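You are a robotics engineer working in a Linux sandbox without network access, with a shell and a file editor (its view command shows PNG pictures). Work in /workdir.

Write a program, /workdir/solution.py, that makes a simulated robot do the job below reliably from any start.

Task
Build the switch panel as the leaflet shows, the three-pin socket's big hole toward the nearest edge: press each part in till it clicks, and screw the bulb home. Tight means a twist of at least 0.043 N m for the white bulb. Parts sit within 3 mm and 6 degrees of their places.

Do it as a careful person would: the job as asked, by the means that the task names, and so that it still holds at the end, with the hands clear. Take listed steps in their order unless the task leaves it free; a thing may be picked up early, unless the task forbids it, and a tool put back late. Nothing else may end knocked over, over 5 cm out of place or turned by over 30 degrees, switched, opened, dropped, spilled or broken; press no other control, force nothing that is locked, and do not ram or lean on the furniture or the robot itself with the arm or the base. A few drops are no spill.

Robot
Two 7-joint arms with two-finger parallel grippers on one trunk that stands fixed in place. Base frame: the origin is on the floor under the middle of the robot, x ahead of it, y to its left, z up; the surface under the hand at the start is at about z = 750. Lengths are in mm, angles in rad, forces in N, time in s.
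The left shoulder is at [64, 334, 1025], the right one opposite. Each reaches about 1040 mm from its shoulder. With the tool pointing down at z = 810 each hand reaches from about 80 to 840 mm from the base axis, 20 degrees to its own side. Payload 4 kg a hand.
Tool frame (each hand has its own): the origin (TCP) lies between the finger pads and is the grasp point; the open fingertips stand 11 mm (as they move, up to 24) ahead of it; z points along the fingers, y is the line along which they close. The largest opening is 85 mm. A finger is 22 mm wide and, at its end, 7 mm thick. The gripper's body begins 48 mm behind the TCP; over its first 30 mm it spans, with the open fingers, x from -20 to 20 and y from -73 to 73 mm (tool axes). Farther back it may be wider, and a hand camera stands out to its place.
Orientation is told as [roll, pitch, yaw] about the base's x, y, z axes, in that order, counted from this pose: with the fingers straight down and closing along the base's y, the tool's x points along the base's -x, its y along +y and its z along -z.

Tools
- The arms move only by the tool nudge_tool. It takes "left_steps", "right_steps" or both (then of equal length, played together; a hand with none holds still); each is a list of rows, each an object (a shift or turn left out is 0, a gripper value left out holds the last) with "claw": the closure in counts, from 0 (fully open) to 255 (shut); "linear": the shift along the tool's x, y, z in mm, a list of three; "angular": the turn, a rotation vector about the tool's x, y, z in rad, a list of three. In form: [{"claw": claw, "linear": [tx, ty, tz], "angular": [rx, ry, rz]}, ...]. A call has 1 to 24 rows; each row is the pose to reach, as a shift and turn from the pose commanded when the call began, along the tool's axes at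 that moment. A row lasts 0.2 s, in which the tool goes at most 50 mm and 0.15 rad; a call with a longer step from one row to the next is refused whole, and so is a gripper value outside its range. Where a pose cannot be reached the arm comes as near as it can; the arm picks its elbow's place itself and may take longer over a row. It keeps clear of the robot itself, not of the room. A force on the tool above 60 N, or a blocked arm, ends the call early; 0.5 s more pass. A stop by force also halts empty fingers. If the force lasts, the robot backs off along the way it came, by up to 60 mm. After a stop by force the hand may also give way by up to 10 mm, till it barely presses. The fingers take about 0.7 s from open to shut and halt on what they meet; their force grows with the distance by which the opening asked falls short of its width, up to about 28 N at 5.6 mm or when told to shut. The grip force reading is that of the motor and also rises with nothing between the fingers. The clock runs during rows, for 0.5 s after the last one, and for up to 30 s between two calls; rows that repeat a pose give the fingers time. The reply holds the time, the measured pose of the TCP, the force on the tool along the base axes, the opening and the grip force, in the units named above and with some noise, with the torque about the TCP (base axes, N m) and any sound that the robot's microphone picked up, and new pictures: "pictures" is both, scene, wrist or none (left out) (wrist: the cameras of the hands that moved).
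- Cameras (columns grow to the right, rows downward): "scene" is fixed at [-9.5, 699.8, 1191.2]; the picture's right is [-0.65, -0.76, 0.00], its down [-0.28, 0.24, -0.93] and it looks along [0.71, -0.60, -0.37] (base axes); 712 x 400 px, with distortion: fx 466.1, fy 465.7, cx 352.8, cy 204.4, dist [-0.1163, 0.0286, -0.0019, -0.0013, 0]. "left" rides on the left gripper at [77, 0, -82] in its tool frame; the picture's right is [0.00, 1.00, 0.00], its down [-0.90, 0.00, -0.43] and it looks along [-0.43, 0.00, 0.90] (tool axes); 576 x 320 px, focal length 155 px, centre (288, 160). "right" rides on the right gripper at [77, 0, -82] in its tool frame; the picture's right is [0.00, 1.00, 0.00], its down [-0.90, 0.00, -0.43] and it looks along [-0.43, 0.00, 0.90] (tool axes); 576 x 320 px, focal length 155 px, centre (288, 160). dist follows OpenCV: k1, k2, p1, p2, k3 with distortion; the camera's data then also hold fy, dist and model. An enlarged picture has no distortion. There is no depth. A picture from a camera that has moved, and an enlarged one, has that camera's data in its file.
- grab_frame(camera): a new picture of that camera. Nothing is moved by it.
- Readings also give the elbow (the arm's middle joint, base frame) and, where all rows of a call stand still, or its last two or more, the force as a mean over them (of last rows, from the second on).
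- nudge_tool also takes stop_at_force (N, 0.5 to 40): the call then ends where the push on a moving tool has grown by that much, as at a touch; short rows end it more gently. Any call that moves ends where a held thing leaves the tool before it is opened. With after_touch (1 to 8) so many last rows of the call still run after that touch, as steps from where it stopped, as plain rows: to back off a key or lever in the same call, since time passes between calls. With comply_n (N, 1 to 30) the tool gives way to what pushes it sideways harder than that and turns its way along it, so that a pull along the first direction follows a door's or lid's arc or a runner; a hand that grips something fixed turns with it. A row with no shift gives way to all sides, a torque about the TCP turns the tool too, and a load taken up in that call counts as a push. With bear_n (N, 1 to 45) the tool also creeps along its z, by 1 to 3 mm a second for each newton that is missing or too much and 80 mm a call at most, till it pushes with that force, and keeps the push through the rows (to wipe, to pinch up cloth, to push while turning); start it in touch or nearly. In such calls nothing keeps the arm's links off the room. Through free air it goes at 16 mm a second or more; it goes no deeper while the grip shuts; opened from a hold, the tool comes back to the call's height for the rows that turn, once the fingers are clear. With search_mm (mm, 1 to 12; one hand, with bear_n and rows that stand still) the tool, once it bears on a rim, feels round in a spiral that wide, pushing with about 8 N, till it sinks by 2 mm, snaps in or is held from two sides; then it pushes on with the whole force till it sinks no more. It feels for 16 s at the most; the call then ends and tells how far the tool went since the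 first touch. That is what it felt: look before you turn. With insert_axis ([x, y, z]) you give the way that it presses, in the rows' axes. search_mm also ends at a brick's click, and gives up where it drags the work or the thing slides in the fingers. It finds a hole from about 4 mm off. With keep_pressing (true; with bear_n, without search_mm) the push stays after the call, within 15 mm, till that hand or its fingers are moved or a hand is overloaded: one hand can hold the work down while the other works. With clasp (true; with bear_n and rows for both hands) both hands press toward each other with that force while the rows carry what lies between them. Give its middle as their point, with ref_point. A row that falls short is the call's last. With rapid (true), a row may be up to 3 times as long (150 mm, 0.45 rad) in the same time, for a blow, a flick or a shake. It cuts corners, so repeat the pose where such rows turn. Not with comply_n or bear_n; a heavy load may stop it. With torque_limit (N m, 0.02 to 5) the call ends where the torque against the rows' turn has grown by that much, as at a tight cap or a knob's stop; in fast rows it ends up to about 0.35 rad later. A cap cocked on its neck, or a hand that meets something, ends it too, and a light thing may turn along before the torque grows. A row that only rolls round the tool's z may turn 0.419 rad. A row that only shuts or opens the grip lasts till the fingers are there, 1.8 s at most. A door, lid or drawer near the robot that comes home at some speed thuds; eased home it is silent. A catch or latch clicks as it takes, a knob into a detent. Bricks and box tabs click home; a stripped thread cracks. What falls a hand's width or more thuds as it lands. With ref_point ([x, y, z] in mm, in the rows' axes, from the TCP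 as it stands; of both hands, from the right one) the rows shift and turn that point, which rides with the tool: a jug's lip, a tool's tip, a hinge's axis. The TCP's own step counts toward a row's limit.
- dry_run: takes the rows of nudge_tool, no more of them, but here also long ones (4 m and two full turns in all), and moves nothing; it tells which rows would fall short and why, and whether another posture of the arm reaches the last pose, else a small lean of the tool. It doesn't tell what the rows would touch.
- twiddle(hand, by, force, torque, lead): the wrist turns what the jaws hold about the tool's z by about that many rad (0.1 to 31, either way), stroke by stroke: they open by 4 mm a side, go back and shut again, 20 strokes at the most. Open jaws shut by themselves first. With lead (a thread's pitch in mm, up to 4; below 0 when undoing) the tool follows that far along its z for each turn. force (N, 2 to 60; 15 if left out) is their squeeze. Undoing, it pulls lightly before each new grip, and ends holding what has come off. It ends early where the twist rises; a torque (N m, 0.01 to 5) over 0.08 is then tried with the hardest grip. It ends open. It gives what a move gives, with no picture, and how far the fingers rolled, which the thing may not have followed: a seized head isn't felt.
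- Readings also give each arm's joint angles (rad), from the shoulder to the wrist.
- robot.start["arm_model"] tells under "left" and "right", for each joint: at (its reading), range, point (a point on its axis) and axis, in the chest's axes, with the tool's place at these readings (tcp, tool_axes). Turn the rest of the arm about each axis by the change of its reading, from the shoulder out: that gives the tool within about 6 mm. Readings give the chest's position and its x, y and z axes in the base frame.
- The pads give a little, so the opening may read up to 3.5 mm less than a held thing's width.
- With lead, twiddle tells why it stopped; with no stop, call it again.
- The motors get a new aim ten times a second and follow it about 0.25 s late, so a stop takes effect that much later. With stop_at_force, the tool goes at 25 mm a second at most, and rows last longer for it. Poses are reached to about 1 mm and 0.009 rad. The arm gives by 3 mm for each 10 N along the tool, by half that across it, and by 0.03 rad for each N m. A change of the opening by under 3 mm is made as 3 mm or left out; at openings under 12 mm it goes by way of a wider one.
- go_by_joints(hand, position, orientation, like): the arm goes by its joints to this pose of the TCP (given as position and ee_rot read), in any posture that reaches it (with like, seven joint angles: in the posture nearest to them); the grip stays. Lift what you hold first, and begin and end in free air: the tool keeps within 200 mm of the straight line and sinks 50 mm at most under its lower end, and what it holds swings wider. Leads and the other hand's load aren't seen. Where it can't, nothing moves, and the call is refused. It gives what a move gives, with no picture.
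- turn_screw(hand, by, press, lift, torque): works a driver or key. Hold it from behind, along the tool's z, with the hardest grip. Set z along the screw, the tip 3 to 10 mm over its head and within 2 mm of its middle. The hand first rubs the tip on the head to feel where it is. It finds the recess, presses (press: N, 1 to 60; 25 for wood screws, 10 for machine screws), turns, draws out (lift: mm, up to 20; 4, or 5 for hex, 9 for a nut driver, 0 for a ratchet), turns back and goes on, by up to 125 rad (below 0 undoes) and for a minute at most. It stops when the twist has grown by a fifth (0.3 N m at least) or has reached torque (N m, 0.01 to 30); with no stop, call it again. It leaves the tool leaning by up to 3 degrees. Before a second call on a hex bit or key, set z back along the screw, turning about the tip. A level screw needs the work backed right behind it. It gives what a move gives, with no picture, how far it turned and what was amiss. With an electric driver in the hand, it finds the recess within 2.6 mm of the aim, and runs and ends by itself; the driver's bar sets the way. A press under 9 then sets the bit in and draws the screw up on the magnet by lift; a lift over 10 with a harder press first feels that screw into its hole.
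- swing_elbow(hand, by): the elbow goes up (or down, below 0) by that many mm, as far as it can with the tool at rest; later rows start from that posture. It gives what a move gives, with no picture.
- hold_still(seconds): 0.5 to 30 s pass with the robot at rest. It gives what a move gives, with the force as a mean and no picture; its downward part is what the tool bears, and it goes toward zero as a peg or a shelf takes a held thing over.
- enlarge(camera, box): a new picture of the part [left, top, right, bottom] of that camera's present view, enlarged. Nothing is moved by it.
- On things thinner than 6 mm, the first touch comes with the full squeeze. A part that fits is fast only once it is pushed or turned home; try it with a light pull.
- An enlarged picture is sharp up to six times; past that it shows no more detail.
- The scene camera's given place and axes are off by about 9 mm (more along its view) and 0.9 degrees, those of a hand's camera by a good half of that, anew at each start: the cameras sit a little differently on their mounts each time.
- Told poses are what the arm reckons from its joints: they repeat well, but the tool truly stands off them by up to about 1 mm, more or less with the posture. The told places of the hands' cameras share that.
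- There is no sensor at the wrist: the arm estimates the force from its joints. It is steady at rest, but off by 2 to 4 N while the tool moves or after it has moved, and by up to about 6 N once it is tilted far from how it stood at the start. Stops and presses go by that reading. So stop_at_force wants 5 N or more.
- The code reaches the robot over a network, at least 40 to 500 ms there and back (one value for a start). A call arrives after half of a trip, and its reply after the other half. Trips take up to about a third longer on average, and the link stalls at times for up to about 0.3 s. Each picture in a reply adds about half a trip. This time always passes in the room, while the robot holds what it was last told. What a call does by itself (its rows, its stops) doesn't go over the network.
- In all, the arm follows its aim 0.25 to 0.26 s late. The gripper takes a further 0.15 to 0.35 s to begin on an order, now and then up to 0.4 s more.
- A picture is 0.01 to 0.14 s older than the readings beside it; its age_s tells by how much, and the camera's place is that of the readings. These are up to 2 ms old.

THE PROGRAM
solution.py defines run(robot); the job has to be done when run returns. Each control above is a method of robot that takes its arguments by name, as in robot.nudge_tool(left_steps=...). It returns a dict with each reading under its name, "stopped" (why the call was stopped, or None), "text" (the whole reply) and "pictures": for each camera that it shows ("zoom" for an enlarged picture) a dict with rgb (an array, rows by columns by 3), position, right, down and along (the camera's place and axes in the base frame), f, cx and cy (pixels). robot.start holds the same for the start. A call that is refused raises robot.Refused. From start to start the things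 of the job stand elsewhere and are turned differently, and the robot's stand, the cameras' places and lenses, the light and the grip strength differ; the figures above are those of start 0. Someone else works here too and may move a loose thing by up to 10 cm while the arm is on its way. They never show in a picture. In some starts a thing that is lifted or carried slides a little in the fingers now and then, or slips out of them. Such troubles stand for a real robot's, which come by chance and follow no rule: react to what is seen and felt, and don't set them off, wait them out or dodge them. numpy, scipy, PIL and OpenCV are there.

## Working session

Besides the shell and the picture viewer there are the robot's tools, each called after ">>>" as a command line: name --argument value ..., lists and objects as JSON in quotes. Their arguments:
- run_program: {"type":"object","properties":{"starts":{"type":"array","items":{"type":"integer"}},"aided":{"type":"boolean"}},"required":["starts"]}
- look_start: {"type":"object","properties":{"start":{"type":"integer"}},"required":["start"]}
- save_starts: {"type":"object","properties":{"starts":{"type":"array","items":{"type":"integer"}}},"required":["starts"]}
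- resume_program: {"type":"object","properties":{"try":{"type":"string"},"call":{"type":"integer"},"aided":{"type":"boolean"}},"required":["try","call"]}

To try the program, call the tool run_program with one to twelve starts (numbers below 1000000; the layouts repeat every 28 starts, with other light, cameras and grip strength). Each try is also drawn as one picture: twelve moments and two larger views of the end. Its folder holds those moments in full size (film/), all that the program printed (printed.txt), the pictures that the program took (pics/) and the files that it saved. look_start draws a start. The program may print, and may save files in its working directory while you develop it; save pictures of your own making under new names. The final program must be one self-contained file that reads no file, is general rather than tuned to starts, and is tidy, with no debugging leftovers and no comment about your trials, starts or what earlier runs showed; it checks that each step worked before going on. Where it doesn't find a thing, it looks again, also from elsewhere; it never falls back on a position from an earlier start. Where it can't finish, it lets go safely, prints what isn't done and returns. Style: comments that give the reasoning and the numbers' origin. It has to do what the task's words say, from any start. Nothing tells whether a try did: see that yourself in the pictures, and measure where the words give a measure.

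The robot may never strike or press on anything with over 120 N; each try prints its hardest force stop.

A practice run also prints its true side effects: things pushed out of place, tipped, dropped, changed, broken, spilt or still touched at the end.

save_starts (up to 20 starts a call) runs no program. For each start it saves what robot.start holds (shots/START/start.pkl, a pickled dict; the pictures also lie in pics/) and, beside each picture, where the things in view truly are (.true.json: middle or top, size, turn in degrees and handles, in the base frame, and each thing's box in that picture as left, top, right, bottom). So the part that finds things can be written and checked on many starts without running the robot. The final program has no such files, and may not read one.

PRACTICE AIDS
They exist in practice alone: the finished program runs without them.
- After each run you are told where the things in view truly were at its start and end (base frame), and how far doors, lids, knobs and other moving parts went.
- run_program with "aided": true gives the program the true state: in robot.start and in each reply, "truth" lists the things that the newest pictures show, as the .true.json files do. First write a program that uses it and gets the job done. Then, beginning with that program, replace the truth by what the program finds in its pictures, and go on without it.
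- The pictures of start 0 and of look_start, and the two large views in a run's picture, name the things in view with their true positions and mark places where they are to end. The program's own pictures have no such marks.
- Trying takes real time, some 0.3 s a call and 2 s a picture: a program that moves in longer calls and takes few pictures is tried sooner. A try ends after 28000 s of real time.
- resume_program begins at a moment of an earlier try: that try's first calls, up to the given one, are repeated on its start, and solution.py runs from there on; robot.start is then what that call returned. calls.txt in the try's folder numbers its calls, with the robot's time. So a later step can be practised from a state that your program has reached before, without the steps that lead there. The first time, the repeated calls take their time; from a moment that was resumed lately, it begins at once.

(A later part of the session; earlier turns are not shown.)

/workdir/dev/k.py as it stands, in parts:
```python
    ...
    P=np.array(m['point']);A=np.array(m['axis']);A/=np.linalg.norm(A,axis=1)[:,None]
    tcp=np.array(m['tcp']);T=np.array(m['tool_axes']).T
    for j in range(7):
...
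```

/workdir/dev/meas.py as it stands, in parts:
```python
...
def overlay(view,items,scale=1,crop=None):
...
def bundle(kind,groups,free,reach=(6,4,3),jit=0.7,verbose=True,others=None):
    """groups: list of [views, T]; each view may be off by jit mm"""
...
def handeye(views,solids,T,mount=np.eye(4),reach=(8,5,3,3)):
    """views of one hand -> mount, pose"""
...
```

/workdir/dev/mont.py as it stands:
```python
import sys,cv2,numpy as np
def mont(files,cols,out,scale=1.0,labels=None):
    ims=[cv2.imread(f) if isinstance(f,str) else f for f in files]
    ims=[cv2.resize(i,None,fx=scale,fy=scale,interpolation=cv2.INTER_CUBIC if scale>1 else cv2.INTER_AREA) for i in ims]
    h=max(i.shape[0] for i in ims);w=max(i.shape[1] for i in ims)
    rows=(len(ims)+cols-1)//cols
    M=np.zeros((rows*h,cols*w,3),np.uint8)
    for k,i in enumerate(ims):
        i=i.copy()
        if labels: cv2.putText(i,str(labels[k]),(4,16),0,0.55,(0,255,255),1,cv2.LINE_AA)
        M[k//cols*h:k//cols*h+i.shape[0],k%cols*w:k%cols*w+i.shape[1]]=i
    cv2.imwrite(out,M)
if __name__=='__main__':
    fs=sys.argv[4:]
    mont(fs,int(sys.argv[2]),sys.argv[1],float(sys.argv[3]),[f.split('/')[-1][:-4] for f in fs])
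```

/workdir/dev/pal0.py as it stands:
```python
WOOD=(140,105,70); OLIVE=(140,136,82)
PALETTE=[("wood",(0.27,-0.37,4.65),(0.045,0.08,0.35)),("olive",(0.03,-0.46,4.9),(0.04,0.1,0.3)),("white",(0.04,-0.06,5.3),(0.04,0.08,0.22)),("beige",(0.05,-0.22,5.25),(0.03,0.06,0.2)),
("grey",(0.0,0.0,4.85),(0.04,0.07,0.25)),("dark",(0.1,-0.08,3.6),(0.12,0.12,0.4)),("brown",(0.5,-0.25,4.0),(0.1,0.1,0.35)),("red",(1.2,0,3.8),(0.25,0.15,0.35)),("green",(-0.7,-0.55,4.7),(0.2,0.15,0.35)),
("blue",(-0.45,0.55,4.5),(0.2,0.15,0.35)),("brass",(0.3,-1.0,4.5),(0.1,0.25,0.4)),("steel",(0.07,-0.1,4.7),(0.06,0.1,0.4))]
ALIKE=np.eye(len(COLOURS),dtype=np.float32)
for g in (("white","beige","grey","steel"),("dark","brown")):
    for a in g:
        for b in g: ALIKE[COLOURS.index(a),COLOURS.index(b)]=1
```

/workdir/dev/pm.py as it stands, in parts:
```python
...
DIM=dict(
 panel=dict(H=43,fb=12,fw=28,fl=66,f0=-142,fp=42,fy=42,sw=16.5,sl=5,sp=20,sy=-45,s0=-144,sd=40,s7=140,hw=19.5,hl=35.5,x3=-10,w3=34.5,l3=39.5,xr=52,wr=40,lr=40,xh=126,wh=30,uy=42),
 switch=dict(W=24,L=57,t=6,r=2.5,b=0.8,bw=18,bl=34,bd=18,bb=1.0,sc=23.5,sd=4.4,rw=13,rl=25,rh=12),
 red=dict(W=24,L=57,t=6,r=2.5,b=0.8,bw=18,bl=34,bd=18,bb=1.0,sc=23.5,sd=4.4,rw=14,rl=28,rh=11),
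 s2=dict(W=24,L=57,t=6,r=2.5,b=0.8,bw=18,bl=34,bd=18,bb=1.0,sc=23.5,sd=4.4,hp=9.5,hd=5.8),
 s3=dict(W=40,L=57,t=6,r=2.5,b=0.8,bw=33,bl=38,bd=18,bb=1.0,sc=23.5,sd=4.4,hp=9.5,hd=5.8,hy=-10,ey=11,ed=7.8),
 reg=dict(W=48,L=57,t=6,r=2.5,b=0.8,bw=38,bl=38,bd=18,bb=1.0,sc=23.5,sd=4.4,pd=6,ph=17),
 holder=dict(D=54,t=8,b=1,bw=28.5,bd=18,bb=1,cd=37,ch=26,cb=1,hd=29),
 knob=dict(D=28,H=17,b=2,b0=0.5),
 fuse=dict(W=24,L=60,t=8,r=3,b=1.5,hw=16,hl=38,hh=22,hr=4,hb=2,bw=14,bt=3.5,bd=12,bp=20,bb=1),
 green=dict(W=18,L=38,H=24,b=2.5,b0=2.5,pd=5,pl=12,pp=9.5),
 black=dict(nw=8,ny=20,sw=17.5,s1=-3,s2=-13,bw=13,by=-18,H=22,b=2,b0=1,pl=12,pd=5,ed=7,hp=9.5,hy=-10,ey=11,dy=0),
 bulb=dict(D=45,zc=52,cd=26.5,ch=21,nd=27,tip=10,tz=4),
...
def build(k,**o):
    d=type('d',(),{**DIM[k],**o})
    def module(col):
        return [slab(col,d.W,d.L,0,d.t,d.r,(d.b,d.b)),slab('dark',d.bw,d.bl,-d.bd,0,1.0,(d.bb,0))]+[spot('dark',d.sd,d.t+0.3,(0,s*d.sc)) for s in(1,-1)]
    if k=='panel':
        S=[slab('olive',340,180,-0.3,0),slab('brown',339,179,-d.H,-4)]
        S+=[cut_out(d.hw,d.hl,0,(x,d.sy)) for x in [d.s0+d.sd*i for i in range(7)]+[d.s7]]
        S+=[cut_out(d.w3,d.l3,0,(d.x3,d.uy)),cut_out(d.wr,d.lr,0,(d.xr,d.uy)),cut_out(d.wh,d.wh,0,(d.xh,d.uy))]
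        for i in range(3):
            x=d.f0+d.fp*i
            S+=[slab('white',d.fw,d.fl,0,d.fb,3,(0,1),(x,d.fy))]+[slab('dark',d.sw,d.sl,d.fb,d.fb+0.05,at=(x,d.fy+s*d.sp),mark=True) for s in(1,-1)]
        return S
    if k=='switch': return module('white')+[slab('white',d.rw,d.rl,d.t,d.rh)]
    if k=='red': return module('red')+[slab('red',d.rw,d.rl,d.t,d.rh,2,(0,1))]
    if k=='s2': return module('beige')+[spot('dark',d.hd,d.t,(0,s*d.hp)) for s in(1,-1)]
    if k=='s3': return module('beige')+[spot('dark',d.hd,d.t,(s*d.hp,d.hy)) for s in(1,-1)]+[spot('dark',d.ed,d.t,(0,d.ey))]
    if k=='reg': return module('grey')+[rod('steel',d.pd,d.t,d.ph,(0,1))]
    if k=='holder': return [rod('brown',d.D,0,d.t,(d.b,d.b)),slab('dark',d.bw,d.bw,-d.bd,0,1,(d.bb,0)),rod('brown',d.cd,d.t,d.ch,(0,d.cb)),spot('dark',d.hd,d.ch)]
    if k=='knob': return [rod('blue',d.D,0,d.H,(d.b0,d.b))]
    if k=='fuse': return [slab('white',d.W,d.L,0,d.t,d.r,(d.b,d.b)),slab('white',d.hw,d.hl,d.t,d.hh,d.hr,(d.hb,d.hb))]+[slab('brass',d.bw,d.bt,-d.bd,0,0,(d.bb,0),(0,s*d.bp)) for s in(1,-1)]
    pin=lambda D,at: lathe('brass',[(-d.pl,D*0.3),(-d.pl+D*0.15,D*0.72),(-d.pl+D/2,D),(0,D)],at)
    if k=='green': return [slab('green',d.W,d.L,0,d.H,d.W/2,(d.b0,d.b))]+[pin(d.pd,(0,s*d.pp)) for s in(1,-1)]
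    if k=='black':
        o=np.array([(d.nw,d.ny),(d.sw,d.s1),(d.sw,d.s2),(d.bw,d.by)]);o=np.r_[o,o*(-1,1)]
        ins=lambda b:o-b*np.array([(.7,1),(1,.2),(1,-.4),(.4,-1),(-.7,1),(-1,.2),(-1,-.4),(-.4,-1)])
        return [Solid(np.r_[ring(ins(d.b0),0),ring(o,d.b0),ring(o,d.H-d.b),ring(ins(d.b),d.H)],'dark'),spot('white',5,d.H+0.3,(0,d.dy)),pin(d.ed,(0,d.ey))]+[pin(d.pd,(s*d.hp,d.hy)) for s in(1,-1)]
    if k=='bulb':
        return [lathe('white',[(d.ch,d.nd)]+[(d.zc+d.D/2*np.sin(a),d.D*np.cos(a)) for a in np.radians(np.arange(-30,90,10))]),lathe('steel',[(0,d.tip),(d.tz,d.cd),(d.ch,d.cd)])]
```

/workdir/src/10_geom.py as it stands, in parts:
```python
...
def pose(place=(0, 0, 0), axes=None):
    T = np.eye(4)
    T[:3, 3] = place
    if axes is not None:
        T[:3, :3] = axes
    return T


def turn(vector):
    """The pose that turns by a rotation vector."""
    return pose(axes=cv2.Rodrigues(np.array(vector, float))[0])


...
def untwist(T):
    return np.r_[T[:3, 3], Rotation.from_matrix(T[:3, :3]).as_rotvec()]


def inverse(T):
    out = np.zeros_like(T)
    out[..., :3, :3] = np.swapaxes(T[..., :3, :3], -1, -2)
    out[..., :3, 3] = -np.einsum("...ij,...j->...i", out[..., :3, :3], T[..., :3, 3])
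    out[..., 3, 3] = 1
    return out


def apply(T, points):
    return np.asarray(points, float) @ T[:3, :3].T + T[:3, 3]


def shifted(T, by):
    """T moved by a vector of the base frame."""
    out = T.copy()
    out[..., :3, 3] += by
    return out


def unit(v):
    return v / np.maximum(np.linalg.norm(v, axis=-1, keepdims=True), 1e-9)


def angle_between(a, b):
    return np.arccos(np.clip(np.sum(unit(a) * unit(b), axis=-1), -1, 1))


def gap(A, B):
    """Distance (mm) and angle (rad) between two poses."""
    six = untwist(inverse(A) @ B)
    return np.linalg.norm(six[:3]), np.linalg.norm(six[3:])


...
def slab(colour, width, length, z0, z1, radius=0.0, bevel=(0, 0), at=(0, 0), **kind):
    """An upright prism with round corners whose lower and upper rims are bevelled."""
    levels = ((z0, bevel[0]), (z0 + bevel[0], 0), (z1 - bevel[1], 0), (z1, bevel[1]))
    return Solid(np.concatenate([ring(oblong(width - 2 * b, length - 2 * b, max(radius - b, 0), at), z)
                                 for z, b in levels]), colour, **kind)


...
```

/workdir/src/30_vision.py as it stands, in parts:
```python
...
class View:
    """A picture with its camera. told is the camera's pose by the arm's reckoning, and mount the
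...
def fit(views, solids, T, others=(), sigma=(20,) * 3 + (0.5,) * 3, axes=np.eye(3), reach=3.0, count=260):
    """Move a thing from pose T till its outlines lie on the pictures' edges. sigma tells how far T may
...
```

View /workdir/view/a.png

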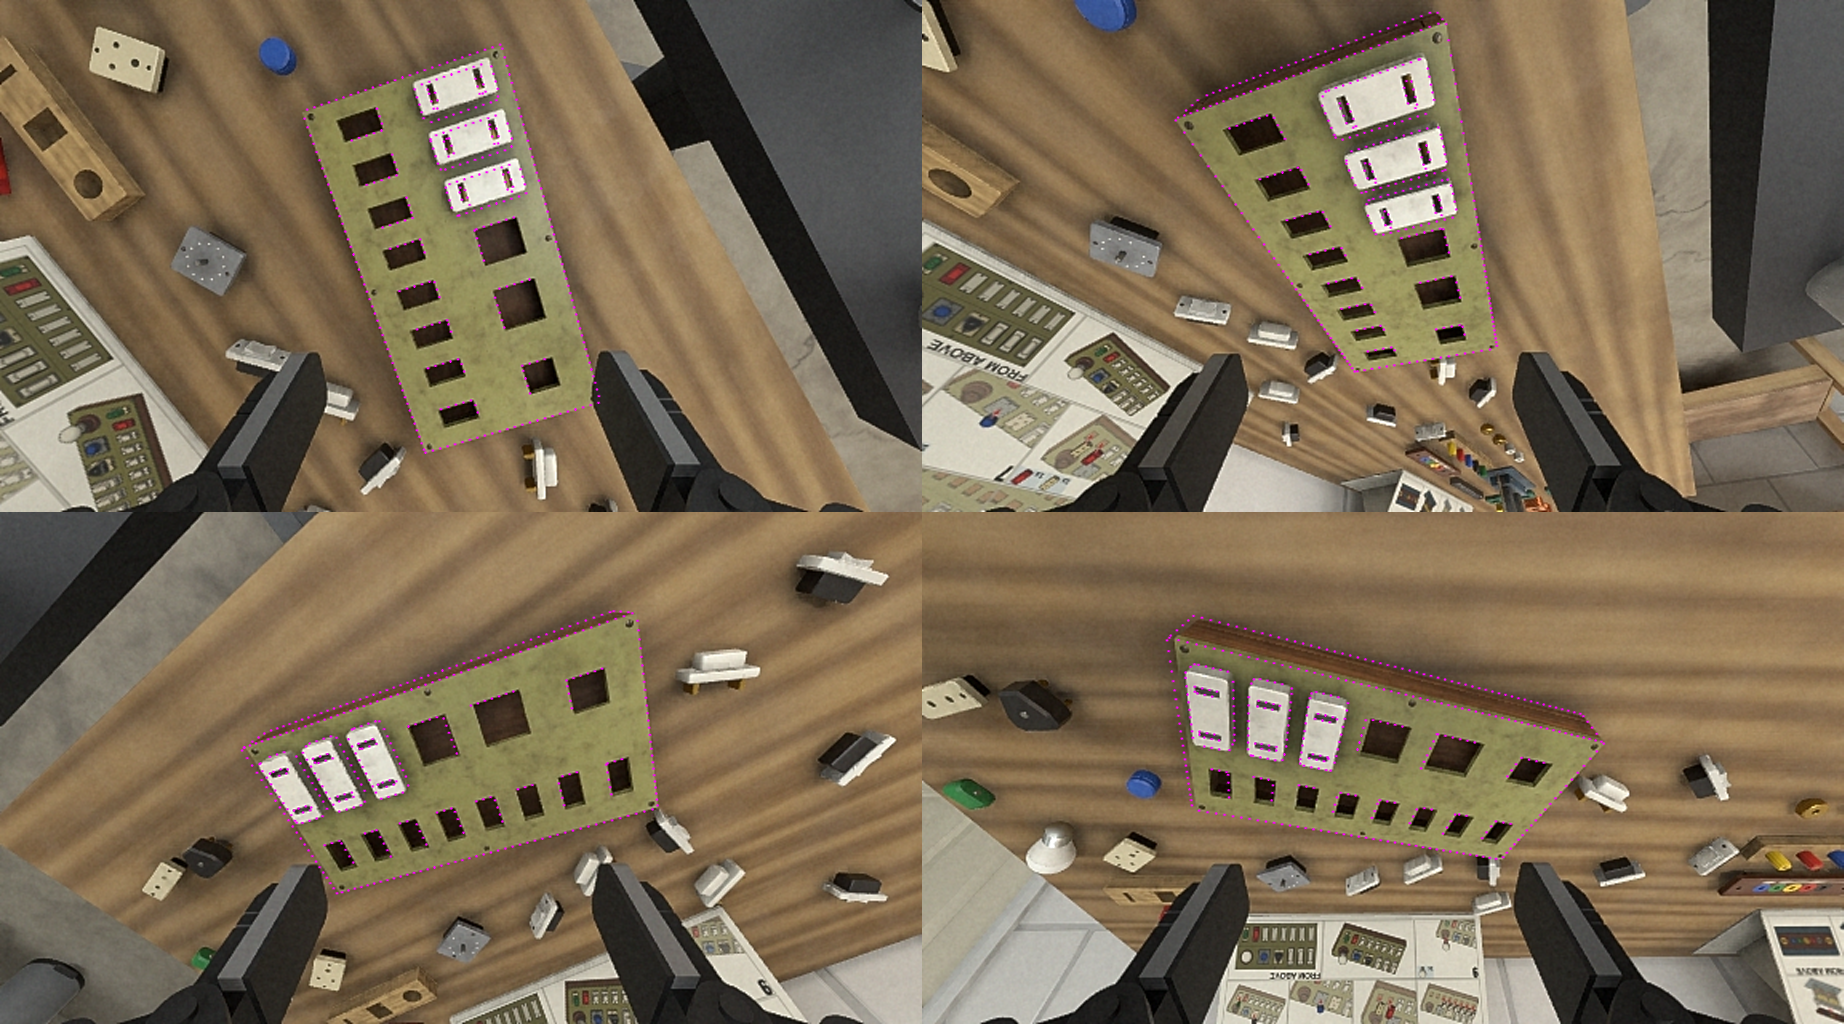

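```bash
cd /workdir; cat > src/40_kin.py <<'E'
# ----------------------------------------------------------------------------------------------
# The arm's kinematics
# ----------------------------------------------------------------------------------------------

DOWN = np.diag([-1.0, 1.0, -1.0])   # the tool's axes at roll, pitch and yaw 0


def zyz(R):
    """Angles a, b, c with R = Rz(a) Ry(b) Rz(c) and b >= 0."""
    return np.stack([np.arctan2(R[..., 1, 2], R[..., 0, 2]), np.arccos(np.clip(R[..., 2, 2], -1, 1)),
                     np.arctan2(R[..., 2, 1], -R[..., 2, 0])], -1)


def mirrored(angles):
    """The other set of z-y-z angles for the same turn."""
    return (angles * (1, -1, 1) + (2 * np.pi, np.pi, 2 * np.pi)) % (2 * np.pi) - np.pi


class Kinematics:
    """With all joints at 0 the arm points straight up and its axes are z, y, z, y, z, y, z in turn.
    They miss each other by 12 mm at most, so a ball shoulder and a ball wrist are model enough
    for choosing postures; the robot itself finds the exact ones."""

    def __init__(self, model, chest):
        points, axes = np.array(model["point"]), unit(np.array(model["axis"]))
        points, tool = points + chest, pose(np.array(model["tcp"]) + chest, np.array(model["tool_axes"]).T)
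        for j, reading in enumerate(model["at"]):
            back = pose(points[j]) @ turn(-axes[j] * reading) @ pose(-points[j])
            points[j + 1:], axes[j + 1:], tool = apply(back, points[j + 1:]), axes[j + 1:] @ back[:3, :3].T, back @ tool
        self.points, self.axes, self.tool = points, axes, tool
        self.signs = np.sign(axes.sum(1))
        self.low, self.high = np.array(model["range"]).T
        self.shoulder = np.r_[points[0, :2], points[1, 2]]
        self.upper, self.fore = points[3, 2] - points[1, 2], points[5, 2] - points[3, 2]
        self.hand = tool[2, 3] - points[5, 2]

    def forward(self, joints):
        """The tool's pose, the elbow and the wrist."""
        T, places = np.eye(4), []
        for point, axis, angle in zip(self.points, self.axes, joints):
            places.append(apply(T, point))
            T = T @ pose(point) @ turn(axis * angle) @ pose(-point)
        return T @ self.tool, places[3], places[5]

    def limbs(self, T, swivel):
        """For tool poses (n) and turns of the elbow from straight up (m): the directions of the upper
        arm and the forearm (n, m, 3) and the distance from shoulder to wrist (n)."""
        reach = T[:, :3, 3] - self.hand * T[:, :3, 2] - self.shoulder
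        span, out = np.linalg.norm(reach, axis=1), unit(reach)[:, None]
        cosine = np.clip((self.upper ** 2 + span ** 2 - self.fore ** 2) / (2 * self.upper * span), -1, 0.9999)
        side = unit(np.cross(Z, out))
        lift = np.cos(swivel)[:, None] * np.cross(out, side) + np.sin(swivel)[:, None] * side
        upper = cosine[:, None, None] * out + np.sqrt(1 - cosine ** 2)[:, None, None] * lift
        return upper, unit(reach[:, None] - self.upper * upper), span

    def strain(self, T, swivel=np.radians(np.arange(-60, 61, 20)), best=True):
        """0 for tool poses that are reached with ease, up to 1 near a limit, inf beyond."""
        upper, fore, span = self.limbs(T, swivel)
        bend = angle_between(fore, T[:, None, :3, 2])
        elbow = self.shoulder + self.upper * upper
        longest = self.upper + self.fore
        # Each term is a margin in units of a comfortable one. Stretched out, or with the wrist straight,
        # small moves of the tool take large ones of the joints.
        margins = np.broadcast_arrays((longest - 9 - span[:, None]) / 50, (span[:, None] - 275) / 50,
                                      (self.high[5] - 0.1 - bend) / 0.3, (bend - 0.12) / 0.3,
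                                      (elbow[..., 1] * np.sign(self.shoulder[1]) - 40) / 100)
        least = np.min(margins, axis=0)
        strain = np.where(least > 0, (1 - np.minimum(least, 1)) ** 2 + 0.15 * swivel ** 2, np.inf)
        return strain.min(1) if best else strain

    def postures(self, T, swivel):
        """The joint angles (n, m, 4, 7) for each pose and swivel, with shoulder and wrist either way over."""
        upper, fore, _ = self.limbs(T, swivel)
        hinge = unit(np.cross(upper, fore))
        shoulder = zyz(np.stack([np.cross(hinge, upper), hinge, upper], -1))
        forearm = np.stack([np.cross(hinge, fore), hinge, fore], -1)
        wrist = zyz(np.swapaxes(forearm, -1, -2) @ (T[:, None, :3, :3] @ self.tool[:3, :3].T))
        elbow = angle_between(upper, fore)[..., None]
        return np.stack([np.concatenate([s, elbow, w], -1) for s in (shoulder, mirrored(shoulder))
                         for w in (wrist, mirrored(wrist))], -2) * self.signs

    def choose(self, poses, now):
        """Postures for the first of some poses from which the others are reached without passing a
        joint's limit, the best first."""
        swivel = np.radians(np.arange(-60, 61, 10))
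        poses = np.array(poses)
        joints = self.postures(poses, swivel)
        room = np.minimum(joints - self.low, self.high - joints)[..., [0, 1, 2, 4, 6]].min((0, -1))
        jump = np.abs(np.diff(joints, axis=0)).max((0, -1), initial=0)
        strain = np.minimum(self.strain(poses, swivel, best=False), 5).max(0)[:, None]
        cost = (strain + 3 * np.clip(1 - room / 0.45, 0, None) ** 2 + 0.5 * jump ** 2
                + 0.03 * np.sum((joints[0] - now) ** 2, axis=-1))
        order = np.argsort(cost, axis=None)
        return joints[0].reshape(-1, 7)[order[room.ravel()[order] > 0.02]]

E
cat > dev/xb.py <<'E'
import pickle,time
np.set_printoptions(precision=2,suppress=True,linewidth=160)
def rpy2T(p,r): return pose(p,Rotation.from_euler('xyz',r).as_matrix()@DOWN)
CAM=pose([76.7,0,-81],np.array([[0,1,0],[-0.9029,0,-0.4299],[-0.4299,0,0.9029]]).T)
CAM[:3,:3]=Rotation.from_matrix(CAM[:3,:3]).as_matrix()
def tipz(w): return 11-44+np.sqrt(57.49**2-(37-(85.4-w)/2)**2)
class Bot:
    def __init__(s,robot):
        s.r=robot; s.last=robot.start; s.log=[]
        st=robot.start if 'arm_model' in robot.start else pickle.loads(ARM)
        s.kin={h:Kinematics(st['arm_model'][h],np.array(st['chest position'])) for h in('left','right')}
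    def T(s,h): return rpy2T(s.last[h+'_position'],s.last[h+'_ee_rot'])
    def q(s,h): return np.array(s.last[h+'_joint angles'])
    def move(s,h,T,claw=None,step=45,astep=0.14,hold=0,**kw):
        while True:
            six=untwist(inverse(s.T(h))@T)
            n=max(1,int(np.ceil(max(np.linalg.norm(six[:3])/step,np.linalg.norm(six[3:])/astep))))
            m=min(n,24-hold)
            rows=[dict(linear=(six[:3]*(i+1)/n).tolist(),angular=(six[3:]*(i+1)/n).tolist()) for i in range(m)]
            if m==n: rows+= [dict(rows[-1]) for _ in range(hold)]
            if claw is not None:
                for r in rows: r['claw']=claw
            s.last=s.r.nudge_tool(**{h+'_steps':rows},**kw)
            if s.last['stopped'] or m==n: return s.last
    def rel(s,h,d,n=1,hold=0,claw=None,**kw):
        d=s.T(h)[:3,:3].T@np.array(d,float)
        rows=[dict(linear=(d*min(i+1,n)/n).tolist()) for i in range(n+hold)]
        if claw is not None:
            for r in rows: r['claw']=claw
        s.last=s.r.nudge_tool(**{h+'_steps':rows},**kw); return s.last
    def claw(s,h,c,n=1):
        s.last=s.r.nudge_tool(**{h+'_steps':[dict(claw=int(c))]*n}); return s.last
    def goj(s,h,T,then=()):
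        qs=s.kin[h].choose([T,*then],s.q(h))
        t0=s.last['time'];t=time.time();q0=s.q(h)
        try:
            s.last=s.r.go_by_joints(hand=h,position=T[:3,3].tolist(),orientation=Rotation.from_matrix(T[:3,:3]@DOWN).as_euler('xyz').tolist(),like=qs[0].tolist())
        except s.r.Refused as e:
            print('REFUSED',e,q0,qs[0]); return None
        print(' goj',h,'dq',np.abs(qs[0]-q0).max().round(2),'off',s.q(h)-qs[0],s.err(h,T),s.last['stopped'],round(s.last['time']-t0,1),round(time.time()-t,1))
        return s.last
    def err(s,h,T): return np.r_[s.T(h)[:3,3]-T[:3,3],1000*Rotation.from_matrix(s.T(h)[:3,:3]@T[:3,:3].T).as_rotvec()]
    def zoom(s,h,P,z,name=''):
        c=apply(inverse(s.T(h)@CAM),P);u,v=np.array([288,160])+155.4*c[:2]/c[2]; w,hh=288/z,160/z
        u=np.clip(u,w,576-w); v=np.clip(v,hh,320-hh)
        r=s.r.enlarge(camera=h,box=[int(round(x)) for x in(u-w,v-hh,u+w,v+hh)])
        s.zr=r; s.log.append((name,h,(s.T(h),s.last[h+'_grip_width']),r['pictures']['zoom']))
        return r['pictures']['zoom']
    def say(s,h,tag=''):
        r=s.last
        print(tag,'t',r['time'],s.T(h)[:3,3],'F',r[h+'_force'],'M',r[h+'_moment'],'w',r[h+'_grip_width'],r[h+'_grip_force'],r['stopped'] or '',[l for l in r['text'].split('\n') if not l.startswith(('left','right','time','chest'))] or '')
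def camaim(P,dist,yaw,pitch):
    T=rpy2T([0,0,0],[0,pitch,yaw]); C=T@CAM
    return shifted(T,np.array(P,float)-C[:3,2]*dist-C[:3,3])
E
cat > dev/e1.py <<'E'
def run(robot):
    b=Bot(robot)
    for i in range(3):
        r=robot.grab_frame(camera='right'); print(r.keys() if i==0 else '',r['pictures']['right']['position'],r['pictures']['right']['along']*1000,r.get('right_position'))
    for i in range(3):
        r=robot.hold_still(seconds=0.5); print(r['right_position'],r['right_ee_rot'],r['right_force'])
    PT=pose([484,-16,793])@turn([0,0,np.radians(74)])
    park={'left':rpy2T([300,500,1050],[0,0,0.5]),'right':rpy2T([300,-500,1050],[0,0,-0.5])}
    b.goj('left',park['left'])
    for h,sg in(('right',1),('left',-1)):
        for (x,y),d,yaw,pitch,z in [((0,0),300,0,0.2,1.3),((0,0),300,1.6*sg,0,1.3),((0,0),300,3.1*sg,0.2,1.3),((0,0),300,-1.5*sg,-0.2,1.3),((-90,0),230,0.2,0,1.7),((90,0),230,2.6*sg,0,1.7),((-100,42),230,-0.3,-0.4,3),((-100,42),230,1.3*sg,-0.4,3),((60,0),230,1.3*sg,0.1,1.7)]:
            P=apply(PT,[x,y,0]);T=camaim(P,d,yaw,pitch)
            st=b.kin[h].strain(T[None])[0]
            if st>1.5 or T[2,3]<880: print('skip',st,T[:3,3]);continue
            if b.goj(h,T) is None: continue
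            p=b.zoom(h,P,z,'panel')
            v=View(p,np.ones(3));print('   cam in tool',untwist(inverse(b.T(h)@CAM)@v.told)*[1,1,1,1e3,1e3,1e3])
        b.goj(h,park[h])
    # precision of small steps
    h='right';T=rpy2T([500,-250,950],[0,0,0]);b.goj(h,T)
    for d in([0.5,0,0],[0.5,0,0],[-0.5,0,0],[0,0.5,0],[0,-1,0],[0,0,1],[0,0,-1],[0,0,-10],[0,0,0]):
        p=b.T(h)[:3,3];b.rel(h,d);print(d,b.T(h)[:3,3]-p,b.last[h+'_force'])
    # the gripper, seen by the other hand
    T=rpy2T([480,-60,1000],[0,0,0]);b.goj('right',T)
    L=pose([480,230,1050],Rotation.from_rotvec([-np.pi/2+0.44,0,0]).as_matrix()@Rotation.from_rotvec([0,0,-np.pi/2]).as_matrix()@DOWN)
    L=pose([480,260,1060],np.array([[0,0,1],[-1,0,0],[0,-1,0]]).T)@turn([0,0.444,0])
    print('strain',b.kin['left'].strain(L[None]))
    b.goj('left',L)
    b.zoom('left',[480,-60,1100],1.8,'grip')
    b.move('right',rpy2T([480,-60,1000],[0,0,-np.pi/2]),hold=2)
    b.zoom('left',[480,-60,1100],1.8,'grip')
    b.zoom('left',[480,-60,1030],4,'grip')
    for c in(80,170,255):
        b.claw('right',c,5);print(c,b.last['right_grip_width'],b.last['right_grip_force'])
        b.zoom('left',[480,-60,1030],4,'grip')
    b.move('right',rpy2T([480,-60,1000],[0,0,0]),hold=2)
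    b.zoom('left',[480,-60,1030],4,'grip')
    b.zoom('right',[480,-60,1000],2,'grip')
    pickle.dump(b.log,open('log.pkl','wb'))
E
cat > dev/mk.sh <<'E'
cd /workdir; cat src/10_geom.py dev/pm.py dev/pal0.py src/30_vision.py src/40_kin.py dev/xb.py $@ > solution.py
E
sh dev/mk.sh dev/e1.py; python3 - <<'E'
exec(open('/workdir/solution.py').read())
st=pickle.load(open('/workdir/shots/19/start.pkl','rb'))
for h in('left','right'):
    k=Kinematics(st['arm_model'][h],np.array(st['chest position']))
    q=np.array(st[h+'_joint angles']);T=k.forward(q)[0];print(T[:3,3],st[h+'_position'],q)
    qs=k.choose([T],q);print(qs[:3],[gap(k.forward(x)[0],T) for x in qs[:3]])
L=pose([480,260,1060],np.array([[0,0,1],[-1,0,0],[0,-1,0]]).T)@turn([0,0.444,0]);print(L@CAM,np.linalg.det(L))
print(Kinematics(st['arm_model']['left'],np.array(st['chest position'])).strain(L[None]))
E
```

```text
[ 512.75  181.59 1015.34] [512.6, 181.4, 1015.2] [-0.16  0.54 -0.8   1.4   0.39  1.36  2.5 ]
[[-0.1   0.49 -0.67  1.42  0.3   1.34  2.56]
 [-0.23  0.56 -0.93  1.42  0.44  1.39  2.44]
 [-0.32  0.64 -1.15  1.42  0.58  1.45  2.32]] [(np.float64(8.219578450836943), np.float64(0.00011831340038992586)), (np.float64(11.16199411632392), np.float64(0.00012583346486056576)), (np.float64(13.459635465207613), np.float64(0.00013333897830934693))]
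[ 464.55 -281.35 1038.1 ] [464.9, -281.6, 1038.3] [-0.72  0.65 -1.46  1.57  0.64  1.5   2.38]
[[-0.67  0.44 -1.17  1.59  0.41  1.38  2.6 ]
 [-0.74  0.54 -1.37  1.59  0.53  1.45  2.47]
 [-0.76  0.64 -1.53  1.59  0.64  1.53  2.36]] [(np.float64(13.790263685074867), np.float64(0.0002892263024110483)), (np.float64(15.745018746604387), np.float64(0.00029982288829594986)), (np.float64(17.197149047110372), np.float64(0.0003121542857968853))]
[[  -1.      0.      0.    480.  ]
 [   0.      0.     -1.    366.09]
 [   0.     -1.     -0.   1094.47]
 [   0.      0.      0.      1.  ]] 0.9999999999999998
[0.07]
```

>>> run_program --starts '[19]'

```text
start 19: the program ran to its end; ended at 191 s after 70 calls; force stops 0; side effects: none; picture: runs/007_start19/film.png
truly, at the start (base frame, mm): switch panel box middle [484.0, -16.0, 777.0], turned 74.0 degrees; white switch middle [717.0, -44.0, 762.0], turned 40.0 degrees; white switch middle [694.0, 309.0, 762.0], turned -153.0 degrees; white switch middle [659.0, 422.0, 762.0], turned 79.0 degrees; white switch middle [885.0, 284.0, 762.0], turned 142.0 degrees; white switch middle [682.0, 127.0, 762.0], turned -78.0 degrees; white switch middle [517.0, 325.0, 762.0], turned -47.0 degrees; porcelain fuse middle [683.0, 36.0, 762.0], turned -141.0 degrees; porcelain fuse middle [537.0, 223.0, 762.0], turned 152.0 degrees; porcelain fuse middle [784.0, 150.0, 762.0], turned -147.0 degrees; red indicator middle [821.0, -350.0, 762.0], turned -32.0 degrees; two-pin socket middle [409.0, -379.0, 762.0], turned 13.0 degrees; three-pin socket middle [636.0, -337.0, 762.0], turned 38.0 degrees; fan regulator middle [690.0, -152.0, 767.0], turned -154.0 degrees; batten holder middle [929.0, -410.0, 772.0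], turned 23.0 degrees; blue knob middle [521.0, -272.0, 758.0], turned 140.0 degrees
truly, at the end (base frame, mm): switch panel box middle [484.0, -16.0, 777.0], turned 74.0 degrees; white switch middle [717.0, -44.0, 762.0], turned 40.0 degrees; white switch middle [694.0, 309.0, 762.0], turned -153.0 degrees; white switch middle [659.0, 422.0, 762.0], turned 79.0 degrees; white switch middle [885.0, 284.0, 762.0], turned 142.0 degrees; white switch middle [682.0, 127.0, 762.0], turned -78.0 degrees; white switch middle [517.0, 325.0, 762.0], turned -47.0 degrees; porcelain fuse middle [683.0, 36.0, 762.0], turned -141.0 degrees; porcelain fuse middle [537.0, 223.0, 762.0], turned 152.0 degrees; porcelain fuse middle [784.0, 150.0, 762.0], turned -147.0 degrees; red indicator middle [821.0, -350.0, 762.0], turned -32.0 degrees; two-pin socket middle [409.0, -379.0, 762.0], turned 13.0 degrees; three-pin socket middle [636.0, -337.0, 762.0], turned 38.0 degrees; fan regulator middle [690.0, -152.0, 767.0], turned -154.0 degrees; batten holder middle [929.0, -410.0, 772.0], turned 23.0 degrees; blue knob middle [521.0, -272.0, 758.0], turned 140.0 degrees
0.3   0.1  -1.76  0.96  2.  ] None 6.0 4.7
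 goj left dq 2.2 off [ 0.    0.02 -0.02 -0.02  0.02  0.   -0.01] [ 0.11  0.1   0.34 -0.    1.    4.  ] None 6.5 4.3
   cam in tool [-0.46  0.04  0.2  -0.01 -0.38  0.4 ]
 goj left dq 4.24 off [ 0.01 -0.01  0.01  0.02 -0.   -0.01  0.01] [-0.33 -0.04 -0.56 -2.12 -3.94 -3.  ] None 13.4 8.1
   cam in tool [ 0.26  0.23  0.05 -0.25 -0.7  -1.55]
 goj left dq 1.17 off [-0.   -0.    0.    0.    0.   -0.    0.01] [-0.19  0.44  0.04  0.12 -3.   -3.  ] None 4.5 2.4
   cam in tool [ 0.37 -0.13 -0.03 -2.96  0.58 -0.28]
 goj left dq 1.48 off [ 0.    0.01  0.01 -0.02 -0.    0.    0.  ] [ 0.29  0.02 -0.2   1.   -0.07  3.  ] None 5.5 3.1
   cam in tool [-0.54 -0.69 -0.32  0.3   0.42  0.15]
 goj left dq 1.32 off [-0.02  0.01 -0.04 -0.01  0.03  0.01 -0.02] [ 0.34  0.12  0.04 -2.76  3.52  3.  ] None 4.9 2.7
   cam in tool [-0.46 -0.14  0.16 -0.25  0.71  0.6 ]
 goj left dq 2.84 off [-0.   -0.01  0.    0.01 -0.   -0.    0.01] [ 0.29  0.36  0.04 -4.29 -2.57 -3.  ] None 9.4 6.1
   cam in tool [ 0.52 -0.28  0.31 -1.7  -0.71  0.22]
 goj left dq 2.56 off [-0.01  0.01 -0.01 -0.01  0.01  0.    0.  ] [-0.03  0.44 -0.33  0.59  1.91 -4.  ] None 8.6 5.2
   cam in tool [-0.5  -0.2   0.13 -0.03 -0.61 -1.37]
 goj left dq 1.59 off [-0.02 -0.01 -0.02  0.01  0.01  0.   -0.  ] [-0.11  0.44 -0.13 -1.95  3.28 -0.56] None 6.0 3.6
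   cam in tool [ 0.1   0.01  0.67 -0.95  0.64 -0.01]
 goj left dq 0.7 off [ 0.   -0.02 -0.01  0.02  0.02  0.   -0.01] [-0.42 -0.35  0.06  0.43  2.18  0.2 ] None 3.2 1.9
   cam in tool [ 0.11  0.15  0.29 -0.44 -0.53  0.26]
 goj left dq 1.2 off [ 0.08 -0.04  0.07  0.03  0.05  0.01 -0.02] [ 0.1   0.7   0.    2.72 -0.79  5.  ] None 4.4 2.6
 goj right dq 0.79 off [ 0.02 -0.04  0.01  0.03  0.03 -0.01 -0.01] [-0.5  0.1 -0.1 -4.   2.   2. ] None 2.8 2.2
[0.5, 0, 0] [ 1.6  0.1 -0.3] [0.7, -0.3, 0.5]
[0.5, 0, 0] [-0.4  0.   0.2] [0.8, -0.2, 0.5]
[-0.5, 0, 0] [0.  0.1 0. ] [0.7, -0.2, 0.5]
[0, 0.5, 0] [ 0.  -0.1  0. ] [0.7, -0.2, 0.5]
[0, -1, 0] [0.  0.1 0. ] [0.7, -0.3, 0.5]
[0, 0, 1] [-1.1 -1.1  1.1] [0.9, -0.4, 0.6]
[0, 0, -1] [ 0.3  0.1 -0.9] [0.7, -0.1, 1.0]
[0, 0, -10] [  0.5   0.5 -10.1] [0.3, -0.4, 1.3]
[0, 0, 0] [0.1 0.  0.3] [0.3, -0.3, 1.3]
 goj right dq 2.67 off [ 0.03  0.01  0.05 -0.02 -0.01  0.02  0.02] [-0.1  0.   0.2  2.  -0.  -4. ] None 9.1 7.0
strain [0.07]
REFUSED it found no way there; nothing moved [ 0.74  0.54  2.01  1.9   2.66 -1.5   0.87] [ 2.22 -1.24  2.41  1.75  2.15 -1.59 -0.6 ]
80 58.1 0.1
170 28.1 0.0
255 0.0 28.2
```

```bash
cd /workdir; d=$(ls -d runs/* | tail -1); cat $d/printed.txt | cut -c1-260; cp $d/log.pkl dev/log19b.pkl
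```

```text
dict_keys(['stopped', 'text', 'taken', 'pictures']) [ 387.7 -281.3 1119.2] [ 430.6   -0.8 -902.5] None
 [ 387.6 -281.3 1119.2] [ 430.4   -0.8 -902.6] None
 [ 387.6 -281.2 1119.3] [ 430.4   -0.7 -902.6] None
[464.9, -281.6, 1038.2] [0.0, -0.002, 0.0] [0.0, 0.0, 0.0]
[464.9, -281.6, 1038.3] [0.0, -0.002, 0.0] [0.0, 0.0, 0.0]
[464.9, -281.6, 1038.3] [0.0, -0.002, 0.0] [0.0, 0.0, 0.0]
 goj left dq 1.8 off [ 0.09  0.05  0.07 -0.03  0.06  0.01 -0.03] [-0.3  -0.3  -0.4  -0.95  1.76 -5.  ] None 9.6 4.4
 goj right dq 1.06 off [-0.    0.02 -0.02 -0.01  0.02 -0.   -0.01] [ 0.11  0.3  -0.36 -1.96 -1.    0.4 ] None 3.6 2.9
   cam in tool [ 0.54 -0.26 -0.31 -0.6  -0.51  0.32]
 goj right dq 4.31 off [-0.   -0.01  0.    0.01  0.    0.    0.01] [-0.23  0.34 -0.16 -0.06  2.    4.  ] None 13.5 9.7
   cam in tool [-0.02  0.81  0.05  1.15  0.99 -0.77]
 goj right dq 1.15 off [-0.    0.    0.   -0.   -0.    0.    0.01] [-0.19 -0.14  0.04 -1.84  3.08  0.61] None 4.5 3.1
   cam in tool [-0.74  0.16 -0.02 -0.76  0.56 -0.43]
 goj right dq 1.43 off [ 0.01  0.01  0.02 -0.02 -0.    0.    0.01] [-0.21  0.08  0.   -2.14  1.81  1.6 ] None 5.3 3.6
   cam in tool [-0.13 -0.84 -0.8  -2.23  0.06 -0.28]
 goj right dq 1.82 off [-0.01  0.03 -0.03 -0.02  0.03  0.01 -0.02] [ 0.04  0.12  0.14 -2.36  1.56  1.  ] None 6.4 4.2
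   cam in tool [ 0.62  0.07 -0.02  1.18  0.4  -0.33]
 goj right dq 3.67 off [ 0.    0.    0.01 -0.01 -0.01  0.    0.  ] [ 0.59  0.22 -0.26 -3.6  -0.16 -3.  ] None 11.7 7.0
   cam in tool [-0.42  0.3   0.2  -2.37  0.81  0.61]
 goj right dq 2.39 off [-0.02  0.02 -0.03 -0.01  0.02  0.01 -0.02] [ 0.17  0.34 -0.03  2.93 -3.    3.56] None 8.0 5.8
   cam in tool [ 0.69 -0.39 -0.69  0.53 -2.75 -0.13]
 goj right dq 1.65 off [-0.    0.    0.01  0.   -0.01 -0.    0.01] [ 0.29 -0.14 -0.53  5.31  0.42 -4.22] None 6.0 3.8
   cam in tool [ 0.68  0.19  0.25  0.72  0.23 -0.08]
 goj right dq 4.28 off [ 0.02 -0.    0.05  0.   -0.04 -0.    0.03] [ 0.28 -0.3   0.26 -1.49 -1.65  4.2 ] None 14.0 9.4
   cam in tool [0.55 0.56 0.11 0.38 1.04 0.34]
 goj right dq 1.77 off [ 0.06  0.02  0.13  0.03 -0.    0.02  0.07] [ 0.1   0.3   0.1  -1.76  0.96  2.  ] None 6.0 4.7
 goj left dq 2.2 off [ 0.    0.02 -0.02 -0.02  0.02  0.   -0.01] [ 0.11  0.1   0.34 -0.    1.    4.  ] None 6.5 4.3
   cam in tool [-0.46  0.04  0.2  -0.01 -0.38  0.4 ]
 goj left dq 4.24 off [ 0.01 -0.01  0.01  0.02 -0.   -0.01  0.01] [-0.33 -0.04 -0.56 -2.12 -3.94 -3.  ] None 13.4 8.1
   cam in tool [ 0.26  0.23  0.05 -0.25 -0.7  -1.55]
 goj left dq 1.17 off [-0.   -0.    0.    0.    0.   -0.    0.01] [-0.19  0.44  0.04  0.12 -3.   -3.  ] None 4.5 2.4
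   cam in tool [ 0.37 -0.13 -0.03 -2.96  0.58 -0.28]
 goj left dq 1.48 off [ 0.    0.01  0.01 -0.02 -0.    0.    0.  ] [ 0.29  0.02 -0.2   1.   -0.07  3.  ] None 5.5 3.1
   cam in tool [-0.54 -0.69 -0.32  0.3   0.42  0.15]
 goj left dq 1.32 off [-0.02  0.01 -0.04 -0.01  0.03  0.01 -0.02] [ 0.34  0.12  0.04 -2.76  3.52  3.  ] None 4.9 2.7
   cam in tool [-0.46 -0.14  0.16 -0.25  0.71  0.6 ]
 goj left dq 2.84 off [-0.   -0.01  0.    0.01 -0.   -0.    0.01] [ 0.29  0.36  0.04 -4.29 -2.57 -3.  ] None 9.4 6.1
   cam in tool [ 0.52 -0.28  0.31 -1.7  -0.71  0.22]
 goj left dq 2.56 off [-0.01  0.01 -0.01 -0.01  0.01  0.    0.  ] [-0.03  0.44 -0.33  0.59  1.91 -4.  ] None 8.6 5.2
   cam in tool [-0.5  -0.2   0.13 -0.03 -0.61 -1.37]
 goj left dq 1.59 off [-0.02 -0.01 -0.02  0.01  0.01  0.   -0.  ] [-0.11  0.44 -0.13 -1.95  3.28 -0.56] None 6.0 3.6
   cam in tool [ 0.1   0.01  0.67 -0.95  0.64 -0.01]
 goj left dq 0.7 off [ 0.   -0.02 -0.01  0.02  0.02  0.   -0.01] [-0.42 -0.35  0.06  0.43  2.18  0.2 ] None 3.2 1.9
   cam in tool [ 0.11  0.15  0.29 -0.44 -0.53  0.26]
 goj left dq 1.2 off [ 0.08 -0.04  0.07  0.03  0.05  0.01 -0.02] [ 0.1   0.7   0.    2.72 -0.79  5.  ] None 4.4 2.6
 goj right dq 0.79 off [ 0.02 -0.04  0.01  0.03  0.03 -0.01 -0.01] [-0.5  0.1 -0.1 -4.   2.   2. ] None 2.8 2.2
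[0.5, 0, 0] [ 1.6  0.1 -0.3] [0.7, -0.3, 0.5]
[0.5, 0, 0] [-0.4  0.   0.2] [0.8, -0.2, 0.5]
[-0.5, 0, 0] [0.  0.1 0. ] [0.7, -0.2, 0.5]
[0, 0.5, 0] [ 0.  -0.1  0. ] [0.7, -0.2, 0.5]
[0, -1, 0] [0.  0.1 0. ] [0.7, -0.3, 0.5]
[0, 0, 1] [-1.1 -1.1  1.1] [0.9, -0.4, 0.6]
[0, 0, -1] [ 0.3  0.1 -0.9] [0.7, -0.1, 1.0]
[0, 0, -10] [  0.5   0.5 -10.1] [0.3, -0.4, 1.3]
[0, 0, 0] [0.1 0.  0.3] [0.3, -0.3, 1.3]
 goj right dq 2.67 off [ 0.03  0.01  0.05 -0.02 -0.01  0.02  0.02] [-0.1  0.   0.2  2.  -0.  -4. ] None 9.1 7.0
strain [0.07]
REFUSED it found no way there; nothing moved [ 0.74  0.54  2.01  1.9   2.66 -1.5   0.87] [ 2.22 -1.24  2.41  1.75  2.15 -1.59 -0.6 ]
80 58.1 0.1
170 28.1 0.0
255 0.0 28.2
```

```bash
cd /workdir; python3 - <<'E'
import re
s=open('dev/pm.py').read()
s=s.replace("S=[slab('olive',340,180,-0.3,0),slab('brown',339,179,-d.H,-4)]","S=[slab('olive',d.L,d.W,-d.t,0,1),slab('brown',d.L2,d.W2,-d.H,-d.t,1)]").replace("panel=dict(H=43,","panel=dict(L=338,W=178,t=3,L2=338,W2=178,H=43,")
s=s.replace("for x in [d.s0+d.sd*i for i in range(7)]+[d.s7]]","for x in [d.s0+d.sd*i for i in range(6)]+[d.s6,d.s7]]").replace("s7=140","s6=96,s7=140")
s=s.replace("t=6,r=2.5,b=0.8,bw=18,bl=34,bd=18,bb=1.0","t=8,r=2.5,b=0.8,bw=18,bl=34,bd=16,bb=1.5").replace("t=6,r=2.5,b=0.8,bw=33,bl=38,bd=18,bb=1.0","t=8,r=2.5,b=0.8,bw=33,bl=38,bd=16,bb=1.5").replace("t=6,r=2.5,b=0.8,bw=38,bl=38,bd=18,bb=1.0","t=8,r=2.5,b=0.8,bw=38,bl=38,bd=16,bb=1.5")
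s=s.replace("rh=12","rh=13").replace("rh=11","rh=13").replace("ph=17","ph=19").replace("bw=28.5,bd=18","bw=28.5,bd=16").replace("ch=26","ch=28").replace("W=18,L=38,H=24","W=18,L=36,H=22").replace("hl=38","hl=36").replace("ny=20,sw=17.5,s1=-3,s2=-13,bw=13,by=-18","ny=20,sw=18,s1=-2,s2=-13,bw=13,by=-18")
open('dev/pm.py','w').write(s)
E
cat > dev/m2.py <<'E'
exec(open('/workdir/dev/meas.py').read())
log=pickle.load(open('dev/log19b.pkl','rb'))
T=pose([484,-16,793])@turn([0,0,np.radians(74)])
G={}
for h in('left','right'):
    G[h]=[[View(l[3],np.ones(3)) for l in log if l[0]=='panel' and l[1]==h],T,np.eye(4)]
for it in range(3):
    S=build('panel')
    for h,g in G.items():
        g[2],g[1]=handeye(g[0],S,g[1],g[2],(12,8,8,5,3,3) if it==0 else (3,3)); print(h,untwist(g[2])*[1,1,1,1e3,1e3,1e3],g[1][:3,3],untwist(g[1])[3:]*57.3)
    out=bundle('panel',[[g[0],g[1]] for g in G.values()],[k for k in DIM['panel'] if k not in('L2','W2')],reach=(5,3) if it==0 else (3,))
    DIM['panel']['L2']=DIM['panel']['L'];DIM['panel']['W2']=DIM['panel']['W']
S=build('panel')
for h,g in G.items():
    for v in g[0]:
        Ti,q=fit([v],S,g[1],reach=2,count=600);print(h,round(q,2),untwist(inverse(g[1])@Ti)*[1,1,1,1e3,1e3,1e3])
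pickle.dump(({h:g[2] for h,g in G.items()},DIM['panel']),open('dev/mount19.pkl','wb'))
mont([overlay(out[i][0],[(S,out[i][1])],1.6) for i in(4,6,7,15)],2,'view/a.png')
E
time python3 dev/m2.py
```

```text
left [ 4.305 -1.215  0.461 -7.711  2.738  5.444] [483.785 -17.99  794.848] [ 0.554  0.202 73.859]
right [ 1.767 -7.107 11.55   7.751 -5.227  3.968] [483.025 -16.388 789.466] [-0.017 -0.212 74.372]
panel {'L': 337.34, 'W': 178.44, 't': 6.34, 'H': 39.75, 'fb': 12.81, 'fw': 27.32, 'fl': 65.12, 'f0': -144.92, 'fp': 41.57, 'fy': 41.8, 'sw': 15.96, 'sl': 5.16, 'sp': 19.74, 'sy': -45.51, 's0': -144.06, 'sd': 39.7, 's6': 94.22, 's7': 138.94, 'hw': 19.0, 'hl': 35.94, 'x3': -10.25, 'w3': 34.43, 'l3': 40.04, 'xr': 51.43, 'wr': 40.21, 'lr': 39.81, 'xh': 124.94, 'wh': 29.77, 'uy': 41.71} med 0.11
left [ 0.629 -0.204  0.947 -2.204 13.6   -1.216] [484.024 -16.476 792.7  ] [ 0.022  0.085 74.312]
right [ 0.676 -6.656  9.677  7.451 -0.332  4.969] [483.222 -15.623 791.056] [ 0.194  0.141 74.368]
panel {'L': 337.93, 'W': 178.82, 't': 6.78, 'H': 39.2, 'fb': 12.72, 'fw': 27.55, 'fl': 65.32, 'f0': -145.25, 'fp': 41.7, 'fy': 41.82, 'sw': 16.02, 'sl': 5.18, 'sp': 19.79, 'sy': -45.63, 's0': -144.39, 'sd': 39.79, 's6': 94.32, 's7': 139.21, 'hw': 19.23, 'hl': 35.96, 'x3': -10.2, 'w3': 34.48, 'l3': 40.37, 'xr': 51.45, 'wr': 40.33, 'lr': 39.9, 'xh': 125.15, 'wh': 29.85, 'uy': 41.78} med 0.09
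left [ 0.172 -0.275  0.747 -1.909 14.798 -2.101] [483.956 -16.495 792.393] [ 0.021  0.051 74.384]
right [ 0.673 -6.634  8.762  6.931 -0.487  4.798] [483.272 -15.575 791.503] [ 0.222  0.162 74.382]
panel {'L': 338.51, 'W': 179.11, 't': 6.82, 'H': 39.1, 'fb': 12.72, 'fw': 27.61, 'fl': 65.43, 'f0': -145.5, 'fp': 41.77, 'fy': 41.88, 'sw': 16.05, 'sl': 5.19, 'sp': 19.83, 'sy': -45.71, 's0': -144.63, 'sd': 39.86, 's6': 94.49, 's7': 139.43, 'hw': 19.26, 'hl': 36.04, 'x3': -10.23, 'w3': 34.56, 'l3': 40.47, 'xr': 51.53, 'wr': 40.42, 'lr': 39.93, 'xh': 125.36, 'wh': 29.89, 'uy': 41.83} med 0.09
left 0.76 [ 0.16   0.108  0.191  1.05  -2.781 -0.901]
left 0.79 [-0.243  0.09   0.347  0.887 -0.225 -0.942]
left 0.71 [ 0.151  0.526  0.453  1.832  4.671 -1.345]
left 0.72 [ 0.641 -0.005  0.281 -1.014  3.013 -0.487]
left 0.79 [ 0.364 -0.232 -0.283  3.529  2.065 -0.768]
left 0.79 [ 0.471  0.073 -0.261 -1.753 -0.019 -0.839]
left 0.76 [-0.06  -0.038 -0.446  3.128 -0.301 -0.219]
left 0.86 [-0.467 -0.214 -0.364 -0.315 -0.051  1.767]
left 0.77 [ 0.026 -0.307 -0.444  0.668  0.302 -1.379]
right 0.85 [ 0.459 -0.034 -0.117 -3.385 -0.301  0.254]
right 0.85 [ 0.378 -0.032 -0.035 -2.783  2.522  0.167]
right 0.8 [ 0.236 -0.319 -0.049  0.575  4.164 -0.043]
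right 0.89 [ 0.249 -0.25   0.289 -4.261  2.356  0.051]
right 0.81 [ 0.127 -0.116 -0.513 -1.318  2.334  0.361]
right 0.91 [ 0.779  0.074 -0.161  0.521  4.481  1.071]
right 0.75 [-0.018 -0.419 -0.204 -0.053  1.871 -0.564]
right 0.91 [ 0.533  0.16  -0.612 -0.515  1.207 -0.241]
right 0.85 [ 0.576  0.1   -0.354 -3.012  1.75  -0.115]
real	0m29.440s
user	0m33.929s
sys	0m0.304s
```

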